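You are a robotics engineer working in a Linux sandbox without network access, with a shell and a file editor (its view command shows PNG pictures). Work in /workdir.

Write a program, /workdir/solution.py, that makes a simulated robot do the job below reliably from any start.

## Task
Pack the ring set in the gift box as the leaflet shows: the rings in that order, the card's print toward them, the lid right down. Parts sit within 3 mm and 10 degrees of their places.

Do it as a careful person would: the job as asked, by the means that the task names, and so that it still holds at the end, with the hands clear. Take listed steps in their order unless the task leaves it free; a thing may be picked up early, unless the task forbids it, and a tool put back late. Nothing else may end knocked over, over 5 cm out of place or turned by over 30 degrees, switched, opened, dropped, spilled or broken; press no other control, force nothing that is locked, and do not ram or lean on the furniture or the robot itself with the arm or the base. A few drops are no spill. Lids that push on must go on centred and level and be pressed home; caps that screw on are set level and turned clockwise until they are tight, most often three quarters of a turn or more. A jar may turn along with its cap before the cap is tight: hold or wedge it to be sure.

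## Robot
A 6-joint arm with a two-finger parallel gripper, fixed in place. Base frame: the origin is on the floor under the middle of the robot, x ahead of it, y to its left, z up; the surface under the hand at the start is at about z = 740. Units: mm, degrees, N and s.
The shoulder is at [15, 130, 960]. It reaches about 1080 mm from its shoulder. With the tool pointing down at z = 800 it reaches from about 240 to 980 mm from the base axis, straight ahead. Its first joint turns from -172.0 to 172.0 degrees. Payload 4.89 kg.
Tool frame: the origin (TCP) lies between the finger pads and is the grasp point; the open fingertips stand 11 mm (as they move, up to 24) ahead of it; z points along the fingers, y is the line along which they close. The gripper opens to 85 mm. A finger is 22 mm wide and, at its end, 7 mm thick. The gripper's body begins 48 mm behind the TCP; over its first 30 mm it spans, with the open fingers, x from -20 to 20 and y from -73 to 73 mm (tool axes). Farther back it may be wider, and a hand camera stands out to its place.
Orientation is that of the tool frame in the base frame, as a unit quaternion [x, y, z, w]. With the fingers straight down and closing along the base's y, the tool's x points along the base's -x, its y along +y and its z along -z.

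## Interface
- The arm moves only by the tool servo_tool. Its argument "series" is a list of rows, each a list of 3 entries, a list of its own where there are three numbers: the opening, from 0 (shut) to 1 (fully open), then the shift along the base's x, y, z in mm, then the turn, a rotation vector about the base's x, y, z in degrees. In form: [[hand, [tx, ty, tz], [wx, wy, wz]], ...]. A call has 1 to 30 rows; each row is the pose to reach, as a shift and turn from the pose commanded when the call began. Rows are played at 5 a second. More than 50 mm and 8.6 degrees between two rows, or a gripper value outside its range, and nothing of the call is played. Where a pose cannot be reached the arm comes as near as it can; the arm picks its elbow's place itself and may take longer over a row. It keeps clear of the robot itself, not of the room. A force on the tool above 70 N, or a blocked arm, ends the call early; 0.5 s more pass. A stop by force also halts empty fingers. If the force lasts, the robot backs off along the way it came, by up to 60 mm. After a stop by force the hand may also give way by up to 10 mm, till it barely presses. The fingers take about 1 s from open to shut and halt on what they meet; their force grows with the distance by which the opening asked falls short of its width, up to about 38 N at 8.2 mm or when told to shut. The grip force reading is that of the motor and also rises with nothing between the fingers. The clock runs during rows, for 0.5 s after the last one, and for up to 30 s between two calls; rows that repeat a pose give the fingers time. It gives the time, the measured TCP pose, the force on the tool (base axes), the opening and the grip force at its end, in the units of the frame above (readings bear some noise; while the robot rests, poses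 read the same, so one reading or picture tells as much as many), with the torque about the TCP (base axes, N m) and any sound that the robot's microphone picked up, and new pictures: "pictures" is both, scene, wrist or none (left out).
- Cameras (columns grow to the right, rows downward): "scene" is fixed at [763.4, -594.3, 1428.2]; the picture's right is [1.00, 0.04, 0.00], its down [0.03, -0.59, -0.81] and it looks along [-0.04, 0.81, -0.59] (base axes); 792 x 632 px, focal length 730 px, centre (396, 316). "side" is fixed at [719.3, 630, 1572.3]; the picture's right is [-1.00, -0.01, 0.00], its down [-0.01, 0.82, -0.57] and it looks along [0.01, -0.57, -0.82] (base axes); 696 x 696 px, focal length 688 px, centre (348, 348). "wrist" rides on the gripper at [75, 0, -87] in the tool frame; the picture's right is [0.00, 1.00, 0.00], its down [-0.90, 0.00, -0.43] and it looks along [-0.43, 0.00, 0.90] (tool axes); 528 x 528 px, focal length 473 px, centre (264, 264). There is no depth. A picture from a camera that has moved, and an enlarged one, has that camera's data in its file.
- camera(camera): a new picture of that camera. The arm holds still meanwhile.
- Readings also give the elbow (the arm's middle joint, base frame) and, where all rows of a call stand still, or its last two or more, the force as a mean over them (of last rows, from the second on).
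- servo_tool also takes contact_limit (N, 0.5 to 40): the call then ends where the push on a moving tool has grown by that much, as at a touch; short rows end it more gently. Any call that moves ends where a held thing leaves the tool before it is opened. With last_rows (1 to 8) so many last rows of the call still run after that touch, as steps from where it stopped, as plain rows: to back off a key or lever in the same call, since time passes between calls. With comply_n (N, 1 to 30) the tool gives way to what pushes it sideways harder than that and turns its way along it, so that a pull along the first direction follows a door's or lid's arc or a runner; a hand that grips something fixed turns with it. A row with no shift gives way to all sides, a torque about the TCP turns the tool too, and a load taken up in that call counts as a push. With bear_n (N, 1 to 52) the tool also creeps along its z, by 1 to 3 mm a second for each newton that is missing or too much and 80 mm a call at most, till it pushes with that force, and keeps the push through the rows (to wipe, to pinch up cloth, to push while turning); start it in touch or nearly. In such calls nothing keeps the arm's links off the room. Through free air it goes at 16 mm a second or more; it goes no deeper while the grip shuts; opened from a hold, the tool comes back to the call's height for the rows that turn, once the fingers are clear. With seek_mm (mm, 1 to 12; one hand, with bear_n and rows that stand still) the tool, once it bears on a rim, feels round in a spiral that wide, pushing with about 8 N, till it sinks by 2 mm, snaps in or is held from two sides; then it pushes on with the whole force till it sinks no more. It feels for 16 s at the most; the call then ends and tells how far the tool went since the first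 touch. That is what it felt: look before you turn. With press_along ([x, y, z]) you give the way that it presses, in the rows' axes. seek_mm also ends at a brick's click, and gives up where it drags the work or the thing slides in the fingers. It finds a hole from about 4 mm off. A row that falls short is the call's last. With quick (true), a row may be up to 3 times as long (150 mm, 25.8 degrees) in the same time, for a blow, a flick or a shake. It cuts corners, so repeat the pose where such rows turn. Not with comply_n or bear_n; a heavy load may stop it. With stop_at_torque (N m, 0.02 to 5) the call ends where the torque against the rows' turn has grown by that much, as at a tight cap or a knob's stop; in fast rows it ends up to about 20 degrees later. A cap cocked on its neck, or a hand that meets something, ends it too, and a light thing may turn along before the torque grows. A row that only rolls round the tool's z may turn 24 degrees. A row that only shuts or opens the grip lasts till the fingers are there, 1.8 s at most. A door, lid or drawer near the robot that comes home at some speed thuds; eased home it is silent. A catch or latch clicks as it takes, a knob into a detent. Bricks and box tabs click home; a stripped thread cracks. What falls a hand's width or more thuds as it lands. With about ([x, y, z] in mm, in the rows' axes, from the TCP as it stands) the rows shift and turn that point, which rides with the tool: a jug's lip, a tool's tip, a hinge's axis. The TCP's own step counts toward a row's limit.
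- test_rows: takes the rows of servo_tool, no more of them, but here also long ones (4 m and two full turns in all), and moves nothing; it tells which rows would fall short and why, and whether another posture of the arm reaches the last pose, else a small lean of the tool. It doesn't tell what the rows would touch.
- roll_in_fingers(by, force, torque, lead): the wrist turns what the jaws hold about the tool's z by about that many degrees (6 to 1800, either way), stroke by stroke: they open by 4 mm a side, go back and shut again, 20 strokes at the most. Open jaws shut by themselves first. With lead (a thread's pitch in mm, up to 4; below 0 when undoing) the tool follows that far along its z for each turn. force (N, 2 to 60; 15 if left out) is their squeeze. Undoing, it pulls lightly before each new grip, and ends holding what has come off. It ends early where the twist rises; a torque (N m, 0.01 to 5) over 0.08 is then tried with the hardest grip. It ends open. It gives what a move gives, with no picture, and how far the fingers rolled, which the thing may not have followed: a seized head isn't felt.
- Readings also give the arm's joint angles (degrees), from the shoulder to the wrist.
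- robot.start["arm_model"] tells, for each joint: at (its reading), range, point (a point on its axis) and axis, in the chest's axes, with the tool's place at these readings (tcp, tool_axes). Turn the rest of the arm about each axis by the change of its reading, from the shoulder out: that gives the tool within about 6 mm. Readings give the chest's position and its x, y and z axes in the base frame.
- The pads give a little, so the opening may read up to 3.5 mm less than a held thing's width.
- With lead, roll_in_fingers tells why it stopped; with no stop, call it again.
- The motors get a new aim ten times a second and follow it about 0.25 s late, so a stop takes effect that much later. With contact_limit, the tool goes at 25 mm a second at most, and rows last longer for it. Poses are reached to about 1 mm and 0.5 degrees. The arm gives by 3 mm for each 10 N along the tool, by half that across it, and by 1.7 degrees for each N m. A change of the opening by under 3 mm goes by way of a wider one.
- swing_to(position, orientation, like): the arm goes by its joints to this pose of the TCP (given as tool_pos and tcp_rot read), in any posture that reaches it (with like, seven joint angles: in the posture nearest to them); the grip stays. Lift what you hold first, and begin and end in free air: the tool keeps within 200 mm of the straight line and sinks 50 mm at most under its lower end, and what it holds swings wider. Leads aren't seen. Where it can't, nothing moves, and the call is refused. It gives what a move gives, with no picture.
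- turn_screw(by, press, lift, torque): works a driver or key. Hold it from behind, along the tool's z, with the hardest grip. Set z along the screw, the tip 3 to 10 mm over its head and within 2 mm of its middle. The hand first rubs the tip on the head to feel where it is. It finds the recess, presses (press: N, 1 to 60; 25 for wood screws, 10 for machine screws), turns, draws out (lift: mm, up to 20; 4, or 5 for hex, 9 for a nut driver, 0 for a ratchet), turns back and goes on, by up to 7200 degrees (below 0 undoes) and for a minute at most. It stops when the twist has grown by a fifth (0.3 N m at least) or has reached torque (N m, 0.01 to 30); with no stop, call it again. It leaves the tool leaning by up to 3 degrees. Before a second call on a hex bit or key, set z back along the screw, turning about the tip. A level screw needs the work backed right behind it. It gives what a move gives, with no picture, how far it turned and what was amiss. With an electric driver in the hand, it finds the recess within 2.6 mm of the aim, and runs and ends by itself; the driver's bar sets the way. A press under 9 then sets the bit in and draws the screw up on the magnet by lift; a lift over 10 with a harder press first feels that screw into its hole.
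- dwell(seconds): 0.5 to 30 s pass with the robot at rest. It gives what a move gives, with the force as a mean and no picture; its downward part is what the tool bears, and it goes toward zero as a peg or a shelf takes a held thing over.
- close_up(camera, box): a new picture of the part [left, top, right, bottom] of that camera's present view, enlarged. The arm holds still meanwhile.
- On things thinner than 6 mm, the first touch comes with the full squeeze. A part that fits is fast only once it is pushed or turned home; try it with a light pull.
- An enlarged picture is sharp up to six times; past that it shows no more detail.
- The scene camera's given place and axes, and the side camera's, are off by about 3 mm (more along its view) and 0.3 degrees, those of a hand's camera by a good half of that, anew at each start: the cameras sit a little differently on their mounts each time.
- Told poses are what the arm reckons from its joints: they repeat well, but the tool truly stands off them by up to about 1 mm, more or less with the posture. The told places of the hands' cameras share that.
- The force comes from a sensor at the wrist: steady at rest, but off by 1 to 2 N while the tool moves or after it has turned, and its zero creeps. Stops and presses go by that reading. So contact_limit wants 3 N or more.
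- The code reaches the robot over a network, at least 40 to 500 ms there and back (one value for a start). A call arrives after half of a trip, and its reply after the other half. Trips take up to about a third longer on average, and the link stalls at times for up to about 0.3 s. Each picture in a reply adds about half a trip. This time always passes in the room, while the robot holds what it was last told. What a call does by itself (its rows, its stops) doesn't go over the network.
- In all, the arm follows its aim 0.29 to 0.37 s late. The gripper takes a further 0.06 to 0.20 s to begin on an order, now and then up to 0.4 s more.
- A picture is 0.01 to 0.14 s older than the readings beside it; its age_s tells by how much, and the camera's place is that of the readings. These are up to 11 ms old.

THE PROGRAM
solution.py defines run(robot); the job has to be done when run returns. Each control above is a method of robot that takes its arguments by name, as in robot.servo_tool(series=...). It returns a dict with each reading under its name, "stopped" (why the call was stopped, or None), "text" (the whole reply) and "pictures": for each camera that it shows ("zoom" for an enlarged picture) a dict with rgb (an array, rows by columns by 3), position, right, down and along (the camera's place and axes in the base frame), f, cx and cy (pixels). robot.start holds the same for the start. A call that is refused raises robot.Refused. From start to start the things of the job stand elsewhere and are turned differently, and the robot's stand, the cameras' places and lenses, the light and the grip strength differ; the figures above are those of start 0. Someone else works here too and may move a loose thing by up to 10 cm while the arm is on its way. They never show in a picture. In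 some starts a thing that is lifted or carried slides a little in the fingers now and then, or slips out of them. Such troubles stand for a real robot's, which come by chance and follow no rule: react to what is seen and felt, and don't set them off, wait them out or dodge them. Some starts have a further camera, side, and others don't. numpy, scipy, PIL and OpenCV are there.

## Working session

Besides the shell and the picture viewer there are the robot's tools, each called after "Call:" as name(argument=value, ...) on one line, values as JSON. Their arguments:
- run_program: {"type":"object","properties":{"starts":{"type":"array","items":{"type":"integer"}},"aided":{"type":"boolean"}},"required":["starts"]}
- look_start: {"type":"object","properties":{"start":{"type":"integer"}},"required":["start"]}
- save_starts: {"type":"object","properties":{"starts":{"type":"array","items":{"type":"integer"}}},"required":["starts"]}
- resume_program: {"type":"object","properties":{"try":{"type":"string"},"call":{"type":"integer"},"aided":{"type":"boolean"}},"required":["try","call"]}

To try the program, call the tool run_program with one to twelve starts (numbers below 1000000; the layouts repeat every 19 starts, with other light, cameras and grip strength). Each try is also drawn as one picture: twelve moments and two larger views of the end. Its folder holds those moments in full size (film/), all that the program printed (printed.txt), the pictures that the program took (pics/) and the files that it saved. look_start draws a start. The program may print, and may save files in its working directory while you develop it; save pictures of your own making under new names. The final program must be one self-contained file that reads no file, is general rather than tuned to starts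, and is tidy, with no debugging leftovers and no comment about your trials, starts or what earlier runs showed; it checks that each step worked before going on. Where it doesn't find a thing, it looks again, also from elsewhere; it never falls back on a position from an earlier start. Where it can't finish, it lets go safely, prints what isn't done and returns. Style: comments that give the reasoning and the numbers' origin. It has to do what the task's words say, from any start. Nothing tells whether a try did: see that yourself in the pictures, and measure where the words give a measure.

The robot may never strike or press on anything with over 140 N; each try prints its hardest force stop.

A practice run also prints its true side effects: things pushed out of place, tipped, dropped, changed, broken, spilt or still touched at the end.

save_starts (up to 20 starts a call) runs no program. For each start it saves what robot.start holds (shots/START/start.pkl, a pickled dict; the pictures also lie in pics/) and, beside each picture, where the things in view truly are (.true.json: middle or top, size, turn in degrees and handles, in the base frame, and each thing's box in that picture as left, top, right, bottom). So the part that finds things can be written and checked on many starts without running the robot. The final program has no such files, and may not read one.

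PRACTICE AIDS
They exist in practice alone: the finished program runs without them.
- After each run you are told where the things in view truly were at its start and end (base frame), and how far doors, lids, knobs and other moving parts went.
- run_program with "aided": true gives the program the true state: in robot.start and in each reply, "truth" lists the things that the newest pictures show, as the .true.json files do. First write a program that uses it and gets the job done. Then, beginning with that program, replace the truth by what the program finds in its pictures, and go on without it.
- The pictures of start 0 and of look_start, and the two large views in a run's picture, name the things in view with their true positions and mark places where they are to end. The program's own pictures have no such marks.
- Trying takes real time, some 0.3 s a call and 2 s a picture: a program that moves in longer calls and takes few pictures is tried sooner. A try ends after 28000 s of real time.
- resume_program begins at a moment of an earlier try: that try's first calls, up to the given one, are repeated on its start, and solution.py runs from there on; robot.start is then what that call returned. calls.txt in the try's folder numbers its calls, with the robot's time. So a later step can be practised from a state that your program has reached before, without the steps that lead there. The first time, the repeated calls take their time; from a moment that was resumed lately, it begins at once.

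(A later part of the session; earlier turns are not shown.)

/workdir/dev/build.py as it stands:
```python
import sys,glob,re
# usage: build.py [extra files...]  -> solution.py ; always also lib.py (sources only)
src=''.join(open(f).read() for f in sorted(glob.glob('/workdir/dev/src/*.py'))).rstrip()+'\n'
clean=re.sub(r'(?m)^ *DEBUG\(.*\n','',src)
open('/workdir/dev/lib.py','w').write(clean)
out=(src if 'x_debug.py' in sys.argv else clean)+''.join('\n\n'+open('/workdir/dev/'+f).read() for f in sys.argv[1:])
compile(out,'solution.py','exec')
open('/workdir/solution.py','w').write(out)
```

Call:
run_program(starts=[1122,1123,1124,1125,1126,1127,1128,1129], aided=true)

```text
start 1122: the program ran to its end; ended at 1182 s after 546 calls; force stops 0; side effects: none; picture: runs/048_start1122/film.png
truly, at the start (base frame, mm): ring pad middle [660.0, 0.0, 760.0], turned -40.0 degrees; green stone ring middle [586.0, 29.0, 744.0], turned -166.0 degrees; orange stone ring middle [550.0, 140.0, 766.0], turned 122.0 degrees; purple stone ring middle [592.0, 68.0, 754.0], turned -98.0 degrees; teal stone ring middle [546.0, 273.0, 744.0], turned 65.0 degrees; care card middle [786.0, -63.0, 771.0], turned -45.0 degrees; clear lid middle [913.0, 57.0, 769.0], turned -89.0 degrees; pink stone ring middle [591.0, 132.0, 772.0], turned -45.0 degrees
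truly, at the end (base frame, mm): ring pad middle [761.0, 110.0, 767.0], turned -45.0 degrees; green stone ring middle [729.0, 133.0, 781.0], turned 134.0 degrees; orange stone ring middle [747.0, 115.0, 781.0], turned 134.0 degrees; purple stone ring middle [765.0, 97.0, 781.0], turned -45.0 degrees; teal stone ring middle [783.0, 78.0, 781.0], turned -45.0 degrees; care card middle [772.0, 122.0, 783.0], turned -45.0 degrees; clear lid middle [761.0, 110.0, 786.0], turned -46.0 degrees; blue gift box middle [761.0, 110.0, 760.0], turned -45.0 degrees; ring packing board middle [733.0, 82.0, 754.0], turned -45.0 degrees; pink stone ring middle [591.0, 132.0, 772.0], turned -45.0 degrees; ring set leaflet middle [934.0, 324.0, 873.0], turned -36.0 degrees
Trying again: the pad is no longer where it was.
Trace DROP pad row 6 of 20
Trying again: injected drop.
Trace DROP lid row 14 of 15
Trying again: injected drop.
The lid is in its place.

start 1123: the program ran to its end; ended at 1266 s after 704 calls; force stops 0; side effects: none; picture: runs/048_start1123/film.png
truly, at the start (base frame, mm): ring pad middle [765.0, 256.0, 763.0], turned 145.0 degrees; green stone ring middle [690.0, 30.0, 744.0], turned 62.0 degrees; orange stone ring middle [656.0, 116.0, 744.0], turned 81.0 degrees; purple stone ring middle [700.0, 5.0, 744.0], turned -25.0 degrees; teal stone ring middle [677.0, 59.0, 754.0], turned -99.0 degrees; care card middle [927.0, -63.0, 771.0], turned -45.0 degrees; clear lid middle [1037.0, -31.0, 770.0], turned 59.0 degrees; pink stone ring middle [733.0, 132.0, 772.0], turned -45.0 degrees
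truly, at the end (base frame, mm): ring pad middle [902.0, 111.0, 767.0], turned -46.0 degrees; green stone ring middle [871.0, 133.0, 781.0], turned -46.0 degrees; orange stone ring middle [888.0, 116.0, 781.0], turned -46.0 degrees; purple stone ring middle [906.0, 97.0, 781.0], turned -46.0 degrees; teal stone ring middle [923.0, 79.0, 781.0], turned -46.0 degrees; care card middle [914.0, 122.0, 783.0], turned -46.0 degrees; clear lid middle [902.0, 111.0, 786.0], turned -46.0 degrees; blue gift box middle [902.0, 111.0, 760.0], turned -45.0 degrees; ring packing board middle [874.0, 82.0, 754.0], turned -45.0 degrees; pink stone ring middle [733.0, 132.0, 772.0], turned -45.0 degrees; ring set leaflet middle [1081.0, 238.0, 873.0], turned -44.0 degrees
Trying again: the pad is no longer where it was.
Trace DROP green row 12 of 13
Trying again: injected drop.
Trying again: stopped in row 12: the held thing left the tool.
Trying again: the lid does not go in.
The lid is in its place.

start 1124: the program ran to its end; ended at 1027 s after 524 calls; force stops 0; side effects: none; picture: runs/048_start1124/film.png
truly, at the start (base frame, mm): ring pad middle [699.0, 185.0, 763.0], turned 5.0 degrees; green stone ring middle [617.0, -7.0, 766.0], turned 148.0 degrees; orange stone ring middle [537.0, 75.0, 766.0], turned 116.0 degrees; purple stone ring middle [668.0, -97.0, 754.0], turned 165.0 degrees; teal stone ring middle [590.0, 16.0, 766.0], turned 11.0 degrees; care card middle [821.0, -169.0, 771.0], turned -45.0 degrees; clear lid middle [901.0, -59.0, 770.0], turned -141.0 degrees; pink stone ring middle [626.0, 25.0, 772.0], turned -45.0 degrees; ring packing board middle [768.0, -24.0, 754.0], turned -45.0 degrees; blue gift box middle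 [796.0, 4.0, 760.0], turned -45.0 degrees
truly, at the end (base frame, mm): ring pad middle [797.0, 4.0, 767.0], turned -45.0 degrees; green stone ring middle [765.0, 26.0, 781.0], turned 135.0 degrees; orange stone ring middle [783.0, 9.0, 781.0], turned 135.0 degrees; purple stone ring middle [801.0, -10.0, 781.0], turned 134.0 degrees; teal stone ring middle [819.0, -28.0, 781.0], turned -46.0 degrees; care card middle [809.0, 16.0, 783.0], turned -46.0 degrees; clear lid middle [797.0, 4.0, 786.0], turned -45.0 degrees; blue gift box middle [797.0, 4.0, 760.0], turned -45.0 degrees; ring packing board middle [768.0, -24.0, 754.0], turned -45.0 degrees; pink stone ring middle [627.0, 25.0, 772.0], turned -45.0 degrees; ring set leaflet middle [1011.0, 195.0, 873.0], turned -56.0 degrees
Trying again: stopped in row 8: the held thing left the tool.
Trace DROP teal row 13 of 14
Trying again: injected drop.
Trace DROP lid row 3 of 18
Trying again: injected drop.
The lid is in its place.

start 1125: the program ran to its end; ended at 1503 s after 692 calls; force stops 0; side effects: none; picture: runs/048_start1125/film.png
truly, at the start (base frame, mm): ring pad middle [448.0, 215.0, 757.0], turned -22.0 degrees; green stone ring middle [687.0, 158.0, 766.0], turned -65.0 degrees; orange stone ring middle [581.0, 204.0, 766.0], turned 149.0 degrees; purple stone ring middle [637.0, 116.0, 766.0], turned -15.0 degrees; teal stone ring middle [549.0, 279.0, 754.0], turned 120.0 degrees; care card middle [786.0, -63.0, 771.0], turned -45.0 degrees; clear lid middle [878.0, -6.0, 770.0], turned -45.0 degrees; pink stone ring middle [591.0, 132.0, 772.0], turned -45.0 degrees; ring packing board middle [733.0, 82.0, 754.0], turned -45.0 degrees; blue gift box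 middle [761.0, 110.0, 760.0], turned -45.0 degrees
truly, at the end (base frame, mm): ring pad middle [760.0, 110.0, 767.0], turned -44.0 degrees; green stone ring middle [728.0, 132.0, 781.0], turned -44.0 degrees; orange stone ring middle [746.0, 114.0, 781.0], turned 136.0 degrees; purple stone ring middle [765.0, 97.0, 781.0], turned -44.0 degrees; teal stone ring middle [783.0, 80.0, 781.0], turned 136.0 degrees; care card middle [773.0, 122.0, 783.0], turned -44.0 degrees; clear lid middle [760.0, 110.0, 786.0], turned -44.0 degrees; blue gift box middle [761.0, 110.0, 760.0], turned -44.0 degrees; ring packing board middle [732.0, 82.0, 754.0], turned -45.0 degrees; pink stone ring middle [591.0, 132.0, 772.0], turned -45.0 degrees; ring set leaflet middle [945.0, 283.0, 873.0], turned -41.0 degrees
Trace DROP pad row 2 of 18
Trying again: injected drop.
Trace DROP card row 7 of 12
Trying again: injected drop.
Trace DROP lid row 5 of 11
Trying again: injected drop.
Trying again: the lid is not in the fingers.
Trying again: the pad is no longer where it was.
The lid is in its place.

start 1126: the program ran to its end; ended at 1236 s after 513 calls; force stops 0; side effects: none; picture: runs/048_start1126/film.png
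truly, at the start (base frame, mm): ring pad middle [742.0, 326.0, 758.0], turned 153.0 degrees; green stone ring middle [689.0, 174.0, 766.0], turned 86.0 degrees; orange stone ring middle [621.0, 236.0, 766.0], turned 177.0 degrees; purple stone ring middle [665.0, 51.0, 754.0], turned 102.0 degrees; teal stone ring middle [535.0, 115.0, 744.0], turned -18.0 degrees; care card middle [821.0, -28.0, 771.0], turned -45.0 degrees; clear lid middle [999.0, 39.0, 769.0], turned 51.0 degrees; pink stone ring middle [626.0, 167.0, 772.0], turned -45.0 degrees; ring packing board middle [768.0, 117.0, 754.0], turned -45.0 degrees; blue gift box middle [796.0, 146.0, 760.0], turned -45.0 degrees
truly, at the end (base frame, mm): ring pad middle [798.0, 146.0, 767.0], turned -45.0 degrees; green stone ring middle [766.0, 168.0, 781.0], turned 134.0 degrees; orange stone ring middle [784.0, 149.0, 781.0], turned 135.0 degrees; purple stone ring middle [802.0, 132.0, 781.0], turned 134.0 degrees; teal stone ring middle [820.0, 114.0, 781.0], turned -45.0 degrees; care card middle [809.0, 158.0, 783.0], turned -45.0 degrees; clear lid middle [798.0, 146.0, 786.0], turned 135.0 degrees; blue gift box middle [797.0, 146.0, 760.0], turned -45.0 degrees; ring packing board middle [768.0, 117.0, 754.0], turned -45.0 degrees; pink stone ring middle [627.0, 167.0, 772.0], turned -45.0 degrees; ring set leaflet middle [989.0, 358.0, 873.0], turned -52.0 degrees
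Trace DROP card row 2 of 13
Trying again: injected drop.
Trace DROP lid row 12 of 20
Trying again: injected drop.
The lid is in its place.

start 1127: the program ran to its end; ended at 1290 s after 587 calls; force stops 0; side effects: none; picture: runs/048_start1127/film.png
truly, at the start (base frame, mm): ring pad middle [741.0, 18.0, 763.0], turned 33.0 degrees; green stone ring middle [664.0, 193.0, 766.0], turned 0.0 degrees; orange stone ring middle [592.0, 230.0, 751.0], turned 26.0 degrees; purple stone ring middle [711.0, 134.0, 766.0], turned 53.0 degrees; teal stone ring middle [576.0, 134.0, 744.0], turned -49.0 degrees; care card middle [856.0, -63.0, 771.0], turned -45.0 degrees; clear lid middle [970.0, 78.0, 768.0], turned 54.0 degrees; pink stone ring middle [662.0, 132.0, 772.0], turned -45.0 degrees
truly, at the end (base frame, mm): ring pad middle [832.0, 111.0, 767.0], turned -45.0 degrees; green stone ring middle [800.0, 133.0, 781.0], turned 135.0 degrees; orange stone ring middle [818.0, 115.0, 781.0], turned 135.0 degrees; purple stone ring middle [836.0, 97.0, 781.0], turned 135.0 degrees; teal stone ring middle [854.0, 79.0, 781.0], turned -45.0 degrees; care card middle [843.0, 122.0, 783.0], turned -45.0 degrees; clear lid middle [832.0, 111.0, 786.0], turned -45.0 degrees; blue gift box middle [832.0, 110.0, 760.0], turned -45.0 degrees; ring packing board middle [803.0, 82.0, 754.0], turned -45.0 degrees; pink stone ring middle [662.0, 132.0, 772.0], turned -45.0 degrees; ring set leaflet middle [1045.0, 277.0, 873.0], turned -51.0 degrees
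Trace DROP pad row 18 of 19
Trying again: injected drop.
Trace DROP green row 10 of 12
Trying again: injected drop.
Trace DROP card row 8 of 12
Trying again: injected drop.
Trace DROP lid row 4 of 19
Trying again: injected drop.
The lid is in its place.

start 1128: the program ran to its end; ended at 1283 s after 574 calls; force stops 0; side effects: none; picture: runs/048_start1128/film.png
truly, at the start (base frame, mm): ring pad middle [795.0, -30.0, 763.0], turned 136.0 degrees; green stone ring middle [606.0, 22.0, 754.0], turned -95.0 degrees; orange stone ring middle [527.0, 164.0, 744.0], turned -39.0 degrees; purple stone ring middle [630.0, -12.0, 744.0], turned -49.0 degrees; teal stone ring middle [521.0, 98.0, 754.0], turned -116.0 degrees; care card middle [856.0, -134.0, 771.0], turned -45.0 degrees; clear lid middle [945.0, -28.0, 770.0], turned 137.0 degrees; pink stone ring middle [662.0, 61.0, 772.0], turned -45.0 degrees
truly, at the end (base frame, mm): ring pad middle [832.0, 40.0, 767.0], turned -45.0 degrees; green stone ring middle [800.0, 61.0, 781.0], turned 135.0 degrees; orange stone ring middle [818.0, 43.0, 781.0], turned -46.0 degrees; purple stone ring middle [836.0, 26.0, 781.0], turned -46.0 degrees; teal stone ring middle [854.0, 7.0, 781.0], turned 133.0 degrees; care card middle [843.0, 51.0, 783.0], turned -45.0 degrees; clear lid middle [832.0, 39.0, 786.0], turned 135.0 degrees; blue gift box middle [832.0, 40.0, 760.0], turned -45.0 degrees; ring packing board middle [803.0, 11.0, 754.0], turned -45.0 degrees; pink stone ring middle [662.0, 61.0, 772.0], turned -45.0 degrees; ring set leaflet middle [991.0, 196.0, 873.0], turned -46.0 degrees
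Trace DROP pad row 6 of 20
Trying again: injected drop.
Trying again: the pad is no longer where it was.
Trace DROP green row 13 of 18
Trying again: injected drop.
Trace DROP teal row 13 of 18
Trying again: injected drop.
Trace DROP lid row 3 of 11
Trying again: injected drop.
The lid is in its place.

start 1129: the program ran to its end; ended at 946 s after 484 calls; force stops 0; side effects: none; picture: runs/048_start1129/film.png
truly, at the start (base frame, mm): ring pad middle [585.0, 210.0, 763.0], turned -125.0 degrees; green stone ring middle [474.0, -3.0, 744.0], turned 163.0 degrees; orange stone ring middle [420.0, 99.0, 744.0], turned -147.0 degrees; purple stone ring middle [600.0, 107.0, 766.0], turned 8.0 degrees; teal stone ring middle [472.0, 165.0, 766.0], turned 28.0 degrees; care card middle [750.0, -98.0, 771.0], turned -45.0 degrees; clear lid middle [832.0, -5.0, 770.0], turned -172.0 degrees
truly, at the end (base frame, mm): ring pad middle [726.0, 74.0, 767.0], turned -45.0 degrees; green stone ring middle [693.0, 96.0, 781.0], turned -46.0 degrees; orange stone ring middle [712.0, 78.0, 781.0], turned 135.0 degrees; purple stone ring middle [730.0, 60.0, 781.0], turned -45.0 degrees; teal stone ring middle [748.0, 42.0, 781.0], turned -45.0 degrees; care card middle [737.0, 85.0, 783.0], turned -45.0 degrees; clear lid middle [725.0, 74.0, 786.0], turned 135.0 degrees; blue gift box middle [726.0, 75.0, 760.0], turned -45.0 degrees; ring packing board middle [697.0, 47.0, 754.0], turned -45.0 degrees; pink stone ring middle [556.0, 96.0, 772.0], turned -45.0 degrees; ring set leaflet middle [949.0, 256.0, 873.0], turned -45.0 degrees
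Trace DROP green row 17 of 20
Trying again: injected drop.
Trace DROP lid row 2 of 14
Trying again: injected drop.
The lid is in its place.
```

```bash
cd /workdir/dev; python3 build.py; cd /workdir; python3 /tmp/unused.py; awk 'length>100' solution.py | head; grep -n -i -E "debug|truth|inject|trial|start [0-9]|open\(|pickle" solution.py | head -20; wc solution.py
```

```text
  2169  14070 106946 solution.py
```

```bash
cd /workdir; sed -n 1,420p solution.py
```

```text
"""Pack the ring set in the gift box as the leaflet shows.

The leaflet's steps are followed in order: pad into the box, rings into the pad, card
behind them, lid on. Every fit has only about half a millimetre of play, so each part
is measured by fitting its outline to enlarged pictures, once where it lies and again
in the fingers, and is lowered by feel. A ring that does not stand is stood up first.

A step is done only when its part is seen in its place. A part that has been moved or
has slipped is looked for, turned the right way up by regripping, and packed anew.

Units are mm, degrees and N. A pose is a 4 x 4 matrix, in the base frame unless said.
"""
import contextlib
import copy
import functools
import itertools

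import cv2
import numpy as np
from scipy.ndimage import minimum_filter
from scipy.spatial.transform import Rotation

# ---------------------------------------------------------------- sizes of the parts
# Measured in enlarged pictures. Each part's frame lies in its middle, with x along its
# length and z up; y points from the ring slots to the card slot and on to the leaflet.
BOX = np.array([114, 55, 16.0])
BOX_FLOOR = 4.0
PAD = np.array([107, 48, 22.0])
RING_SLOT, RING_SLOT_Y, RING_PITCH, RING_SLOT_DEPTH = (22.1, 4.9), -7.0, 25.5, 11.0
CARD_SLOT, CARD_SLOT_Y, CARD_SLOT_DEPTH = (62.0, 2.1), 16.0, 11.0
CARD = np.array([60, 1.1, 32.0])
LID, LID_WALL = np.array([114, 55, 37.0]), 2.3
# A ring's frame lies in the middle of its band, y along the finger hole, z to the stone.
# Band and stone are superellipses, given by half sizes and exponent.
BAND, BAND_POWER, BAND_HALF_WIDTH, BAND_WIRE = 10.4, 4.65, 1.8, 0.8
STONE, STONE_POWER, STONE_Z = np.array([7.68, 5.75, 3.45]), 2.7, 13.55
# The board's frame lies in the middle of its top; rack and card holder are part of it.
TABLE_Z = 740.0
BOARD = np.array([500, 200, 12.0])
BOARD_Z = TABLE_Z + BOARD[2]
MAT = (494, 194, .2)
RACK, RACK_AT = np.array([176, 24, 15.0]), (-135, -65, 7.5)
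HOLDER, HOLDER_AT = np.array([72, 20, 12.0]), (140, -65, 6)
HOLDER_SLOT_DEPTH = 9.0
LEAFLET, LEAFLET_SLOPE = (420, 297), 63  # an A3 sheet that leans back
# Each stone's range of hue in degrees and its least saturation and brightness, all
# with the board's grey mat taken for white. Wood and gold have hues of 30 to 45.
STONE_COLOURS = {"green": (85, 145, .25, .35), "orange": (5, 25, .58, .75),
                 "purple": (245, 310, .22, .4), "teal": (155, 198, .27, .6),
                 "pink": (315, 359, .11, 1.1)}

X, Y, Z = np.eye(3)


class Trouble(Exception):
    """A step did not work and may be tried again; the text says what was seen or felt."""


class Misfit(Trouble):
    """The opening for the held part is not where it was noted."""


class Stuck(Exception):
    """The job cannot be finished."""


def title(name):
    return f"{name} ring" if name in STONE_COLOURS else name


# -------------------------------------------------------------------------- geometry
def unit(v):
    v = np.asarray(v, float)
    return v / (np.linalg.norm(v, axis=-1, keepdims=True) + 1e-12)


def pose(axes=None, origin=(0, 0, 0)):
    T = np.eye(4)
    if axes is not None:
        T[:3, :3] = axes
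    T[:3, 3] = origin
    return T


def shift(x, y, z):
    return pose(None, (x, y, z))


def spin(axis, degrees):
    return pose(cv2.Rodrigues(unit(axis) * np.radians(degrees))[0])


def inv(T):
    return pose(T[:3, :3].T, -T[:3, :3].T @ T[:3, 3])


def apply(T, points):
    return np.asarray(points, float) @ T[:3, :3].T + T[:3, 3]


def nudged(T, step):
    """T shifted by step[:3] and turned about its own origin by the vector step[3:]."""
    return pose(cv2.Rodrigues(np.radians(step[3:]))[0] @ T[:3, :3], T[:3, 3] + step[:3])


def step_between(A, B):
    """The step with which nudged() takes A to B."""
    turn = Rotation.from_matrix(B[:3, :3] @ A[:3, :3].T).as_rotvec(degrees=True)
    return np.r_[B[:3, 3] - A[:3, 3], turn]


def gap(A, B):
    """Distance and angle between two poses."""
    step = step_between(A, B)
    return np.linalg.norm(step[:3]), np.linalg.norm(step[3:])


def within(A, B, distance, angle):
    return np.less(gap(A, B), (distance, angle)).all()


def heading(direction):
    return np.degrees(np.arctan2(direction[1], direction[0]))


def tilt(T):
    return np.degrees(np.arccos(np.clip(T[2, 2], -1, 1)))


def level(T):
    return shift(*T[:3, 3]) @ spin(Z, heading(T[:3, 0]))


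def turned_like(T, other):
    """T or T turned end for end, whichever is nearer to the other pose."""
    return min((T, T @ spin(Z, 180)), key=lambda A: gap(A, other)[1])


def corners(size):
    return np.array(list(itertools.product((-.5, .5), repeat=3))) * size


def block_distance(points, block):
    """Distance of points from a block (pose, size); below zero inside it."""
    T, size = block
    over = np.abs((points - T[:3, 3]) @ T[:3, :3]) - np.asarray(size) / 2
    return np.linalg.norm(np.maximum(over, 0), axis=-1) + np.minimum(over.max(-1), 0)


def clearance(points, blocks):
    """Distance of each point from the nearest of the blocks."""
    return np.min([block_distance(points, block) for block in blocks], 0, initial=np.inf)


def hidden(points, eye, blocks):
    """Which of the points have one of the blocks between them and the eye."""
    result = np.zeros(len(points), bool)
    far = np.linalg.norm(eye - points, axis=1) - 15  # short of the camera's own housing
    for T, size in blocks:
        start = (points - T[:3, 3]) @ T[:3, :3]
        way = unit(eye - points) @ T[:3, :3] + 1e-9
        a, b = (np.asarray(size) / 2 - start) / way, (-np.asarray(size) / 2 - start) / way
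        enter, leave = np.minimum(a, b).max(1), np.maximum(a, b).min(1)
        result |= (leave > enter) & (leave > .8) & (enter < far)
    return result


def placed(T, blocks):
    return [(T @ local, size) for local, size in blocks]


# -------------------------------------------------------------------------- pictures
class View:
    """A picture, the pose of its camera, and the blocks known to stand in the way."""

    def __init__(self, picture, mount_error):
        axes = np.stack([picture[k] for k in ("right", "down", "along")], 1)
        self.told = pose(Rotation.from_matrix(axes).as_matrix(), picture["position"])
        self.camera = self.told @ mount_error
        self.f = picture["f"]
        self.centre = np.array([picture["cx"], picture["cy"]]) - .5
        self.rgb = np.asarray(picture["rgb"], np.uint8)
        self.size = np.array(self.rgb.shape[1::-1])
        self.blocks = []
        # Colour counts for more than brightness, since shadows change only the latter.
        lab = cv2.cvtColor(np.float32(self.rgb) / 255, cv2.COLOR_RGB2Lab)
        self.lab = cv2.GaussianBlur(lab * np.float32([1, 1.5, 1.5]), (0, 0), .7)

    @property
    def eye(self):
        return self.camera[:3, 3]

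    def depth(self, points):
        return np.maximum((points - self.eye) @ self.camera[:3, 2], 1)

    def project(self, points):
        sideways = (points - self.eye) @ self.camera[:3, :2]
        return self.centre + self.f * sideways / self.depth(points)[..., None]

    def shows(self, points, margin=3):
        pixels = self.project(points)
        return ((pixels > margin) & (pixels < self.size - 1 - margin)).all(-1)

    def rays(self, pixels):
        sideways = (np.asarray(pixels, float) - self.centre) / self.f
        return unit(sideways @ self.camera[:3, :2].T + self.camera[:3, 2])

    def at_height(self, pixels, z):
        rays = self.rays(pixels)
        return self.eye + rays * (z - self.eye[2]) / np.minimum(rays[..., 2:], -1e-3)

    def flattened(self, image, plane, size, cell):
        """The image as it lies on a plane: columns along its x, rows along its y."""
        corner = inv(self.camera) @ plane @ shift(-size[0] / 2, -size[1] / 2, 0)
        lens = np.array([[self.f, 0, self.centre[0]], [0, self.f, self.centre[1]], [0, 0, 1]])
        return cv2.warpPerspective(image, lens @ (corner[:3, [0, 1, 3]] * [cell, cell, 1]),
                                   (int(size[0] / cell), int(size[1] / cell)),
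                                   flags=cv2.INTER_LINEAR | cv2.WARP_INVERSE_MAP)

    def hsv(self, grey):
        """Hue, saturation and brightness, on a scale where the colour grey is white 1."""
        smooth = cv2.GaussianBlur(np.float32(self.rgb / grey), (0, 0), .8)
        return cv2.split(cv2.cvtColor(smooth, cv2.COLOR_RGB2HSV))


def crossing(eyes, rays):
    """The point nearest to all the rays, and its largest distance from one of them."""
    across = [np.eye(3) - np.outer(r, r) for r in rays]
    point = np.linalg.lstsq(sum(across), sum(a @ e for a, e in zip(across, eyes)), rcond=None)[0]
    return point, max(np.linalg.norm(a @ (point - e)) for a, e in zip(across, eyes))


# -------------------------------------------------------------------------- outlines
# An outline is a function of the eye's place in a part's frame. It gives points on the
# part's edges, the edges' directions, and directions to the side that looks plain.
def joined(*pieces):
    return tuple(np.concatenate(column) for column in zip(*pieces))


def line(start, end, outward, spacing=4.0):
    start, end = np.asarray(start, float), np.asarray(end, float)
    count = max(2, int(np.linalg.norm(end - start) / spacing))
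    along = np.linspace(0, 1, count + 2)[1:-1, None]
    return (start + along * (end - start), np.tile(unit(end - start), (count, 1)),
            np.tile(unit(outward), (count, 1)))


def block_outline(size, rounding=0.0, spacing=4.0):
    """The silhouette of a block whose edges are rounded by that radius."""
    half = np.asarray(size) / 2

    def outline(eye):
        lines = []
        for k, a, b in itertools.product(range(3), (-1, 1), (-1, 1)):
            along, first, second = np.roll(np.eye(3), -k, 0) * [[1], [a], [b]]
            middle = (first + second) * (half - rounding)
            sight = unit(eye - middle)
            if (sight @ first > 0) != (sight @ second > 0):
                outward = unit(first * abs(sight @ second) + second * abs(sight @ first))
                middle = middle + outward * rounding
                lines.append(line(middle - along * half, middle + along * half, outward, spacing))
        return joined(*lines)
    return outline


def slot_rim(x, y, size):
    middle, a, b = np.array([x, y, PAD[2] / 2]), X * size[0] / 2, Y * size[1] / 2
    return joined(*(line(middle + out - along, middle + out + along, out)
                    for out, along in ((a, b), (-a, b), (b, a), (-b, a))))


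PAD_SLOTS = joined(slot_rim(0, CARD_SLOT_Y, CARD_SLOT),
                   *(slot_rim((k - 1.5) * RING_PITCH, RING_SLOT_Y, RING_SLOT) for k in range(4)))
box_outline = block_outline(BOX, 1.2)
pad_body_outline = block_outline(PAD, .3)
holder_outline = block_outline(HOLDER, 0.0, 2.0)
lid_outline = block_outline(LID, 1.0, 3.0)
card_outline = block_outline(CARD, 0.0, 1.5)


def slots_outline(eye):
    """The slots' rims, if the pad's top is seen at more than 10 degrees."""
    in_sight = unit(eye - Z * PAD[2] / 2)[2] > .17
    return tuple(column[:len(column) * in_sight] for column in PAD_SLOTS)


def pad_outline(eye):
    return joined(pad_body_outline(eye), slots_outline(eye))


def board_outline(eye):
    """The board is wood on wood; its grey mat, the rack and the holder show far better."""
    pieces = []
    for size, at in ((MAT, np.zeros(3)), (RACK, RACK_AT), (HOLDER, HOLDER_AT)):
        points, along, outward = block_outline(size, 0, 6)(eye - at)
        pieces.append((points + at, along, outward))
    return joined(*pieces)


def band_curve(count):
    """Points round the outside of a ring's band, with their normals."""
    angle = (np.arange(count) + .5) * 2 * np.pi / count
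    circle = np.stack([np.cos(angle), 0 * angle, np.sin(angle)], 1)
    points = BAND * circle / np.linalg.norm(circle, BAND_POWER, axis=1, keepdims=True)
    # The wire is wound as a helix that advances 0.9 mm a turn.
    points[:, 1] = -.9 * np.arctan2(circle[:, 0], -circle[:, 2]) / (2 * np.pi)
    return points, unit(np.sign(circle) * np.abs(circle) ** (BAND_POWER - 1))


def stone_surface(normals):
    """The points of the stone at which it has these normals."""
    dual = STONE_POWER / (STONE_POWER - 1)
    scaled = np.abs(normals * STONE)
    scaled /= np.linalg.norm(scaled, dual, axis=-1, keepdims=True)
    return STONE * np.sign(normals) * scaled ** (dual - 1) + Z * STONE_Z


def ring_outline(eye):
    """The band's outer and inner silhouette and the stone's, where they stand free."""
    points, normals = band_curve(64)
    along = np.cross(normals, Y)
    rim = np.outer(np.sign(((eye - points) * normals).sum(1)) * np.sign(eye[1]), Y)
    sight = unit(eye - Z * STONE_Z)
    across = unit(np.cross(sight, [.3, .5, .1]))
    around = unit(points[::2, ::2]) @ np.stack([across, np.cross(sight, across)])
    points, along, outward = joined(
        (points - rim * BAND_HALF_WIDTH, along, normals - rim),
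        (points + rim * BAND_HALF_WIDTH - normals * BAND_WIRE, along, rim - normals),
        (stone_surface(around), np.cross(around, sight), around))
    # Follow the line of sight just outside each point; drop those where it meets the ring.
    sights = unit(eye - points)
    aside = unit(np.cross(sights, along))
    aside *= np.sign((aside * outward).sum(1))[:, None]
    trail = (points + .6 * aside)[:, None] + sights[:, None] * np.arange(-24, 24, .7)[:, None]
    x, y, z = np.float32(trail).transpose(2, 0, 1)
    radius = (np.abs(x) ** BAND_POWER + np.abs(z) ** BAND_POWER) ** (1 / BAND_POWER)
    in_band = (np.abs(y) < BAND_HALF_WIDTH) & (radius < BAND) & (radius > BAND - BAND_WIRE)
    in_setting = ((x / 8.8) ** 2 + (y / 6.6) ** 2 < 1) & (np.abs(z - 11.4) < 1.3)
    in_stone = (np.abs(np.float32((trail - Z * STONE_Z) / STONE)) ** STONE_POWER).sum(2) < 1
    free = ~(in_band | in_setting | in_stone).any(1)
    return points[free], along[free], outward[free]


# ------------------------------------------------------------------ fitting outlines
FREE = (20, 20, 20, 20, 20, 20)
# How far edges are looked for, step by step, from a rough guess and from a close one.
NARROWING, CLOSE = (7, 6, 5, 4, 3, 2, 1.5, 1, .7), (2, 1.5, 1, .7, .5)


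def find_edges(view, outline, T, reach):
    """Look across an outline, up to reach mm to each side, for edges in the picture.

    Gives the outline's visible points, the directions across it, how far along them
    the edge lies, and how clearly it shows (0 to 1). An edge counts as clear when the
    picture is plain just outside it, which tells a silhouette from grooves and glints.
    """
    points, along, outward = outline(apply(inv(T), view.eye))
    points, along, outward = apply(T, points), along @ T[:3, :3].T, outward @ T[:3, :3].T
    across = np.cross(unit(view.eye - points), along)
    seen = (view.shows(points, 6) & (np.linalg.norm(across, axis=1) > .25)
            & ~hidden(points, view.eye, view.blocks))
    if not seen.any():
        return np.zeros((0, 3)), np.zeros((0, 3)), np.zeros(0), np.zeros(0)
    points, along, outward, across = points[seen], along[seen], outward[seen], unit(across[seen])
    across *= np.sign((across * outward).sum(1))[:, None]
    pixels = view.project(points)
    tangent = unit(view.project(points + .1 * along) - pixels)
    normal = tangent[:, ::-1] * [1, -1]
    scale = 10 * ((view.project(points + .1 * across) - pixels) * normal).sum(1)
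    normal, scale = normal * np.sign(scale)[:, None], np.abs(scale)

    half = int(max(2, reach * np.median(scale)))
    plain = int(np.clip(.9 * np.median(scale), 3, 8))
    steps = np.arange(-half - 2, half + plain + 6.0)
    grid = pixels[:, None] + normal[:, None] * steps[:, None]
    profile = np.mean([cv2.remap(view.lab, np.float32(grid + k * tangent[:, None]), None,
                                 cv2.INTER_LINEAR, borderMode=cv2.BORDER_REPLICATE)
                       for k in np.linspace(-4.5, 4.5, 7)], 0)
    slope = np.linalg.norm(profile[:, 2:] - profile[:, :-2], axis=2)
    n = 2 * half + 1
    before, here, after = slope[:, :n], slope[:, 1:n + 1], slope[:, 2:n + 2]
    outside = np.max([slope[:, k:k + n] for k in range(5, 5 + plain)], 0)
    # 0.7 is about twice the slope that the cameras' grain gives on a plain surface.
    clear = here / (here + 2 * outside + .7) * (here >= before) * (here >= after)
    best = np.arange(len(points)), (clear * np.exp(-.2 * (steps[2:n + 2] / half) ** 2)).argmax(1)
    a, b, c = before[best], here[best], after[best]
    found = best[1] - half + np.clip(.5 * (a - c) / (a - 2 * b + c - 1e-6), -.5, .5)
    return points, across, found / scale, np.clip((clear[best] - .35) / .25, 0, 1)


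def tolerance(view, T):
    """How far an edge may lie off a right fit: the arm's repeatability, or most of a pixel."""
    return max(.25, .7 * view.depth(T[:3, 3]) / view.f)


def agreement(outline, T, views, least=.15, slack=False):
    """The share of the visible outline that lies on edges of the pictures.

    If less than the share `least` of it is visible, the lack counts against it. With
    slack it may shift in each picture by the 1 mm that the arm's postures differ.
    """
    shares, whole = [], 0
    for view in views:
        seen = fit(outline, T, [view], (1, .7), (.3, .3, .3, .01, .01, .01)) if slack else T
        limit = 1.6 * tolerance(view, seen)
        _, _, off, clear = find_edges(view, outline, seen, limit)
        shares.extend(clear * np.exp(-.5 * (off / limit) ** 2))
        whole += len(outline(apply(inv(seen), view.eye))[0])
    return sum(shares) / max(len(shares), least * whole, 1)


def edge_equations(view, outline, T, reach):
    """Weighted linear equations for a step of the part and for one of the camera."""
    points, across, off, clear = find_edges(view, outline, T, reach)
    spread = max(tolerance(view, T), reach / 3)
    weight = np.sqrt(clear) / (1 + (off / (1.5 * spread)) ** 2) / (2 * spread)
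    part = np.c_[across, np.radians(np.cross(points - T[:3, 3], across))]
    axes = view.camera[:3, :3]
    camera = -np.c_[across @ axes, np.radians(np.cross(points - view.eye, across)) @ axes]
    return part * weight[:, None], camera * weight[:, None], off * weight
```

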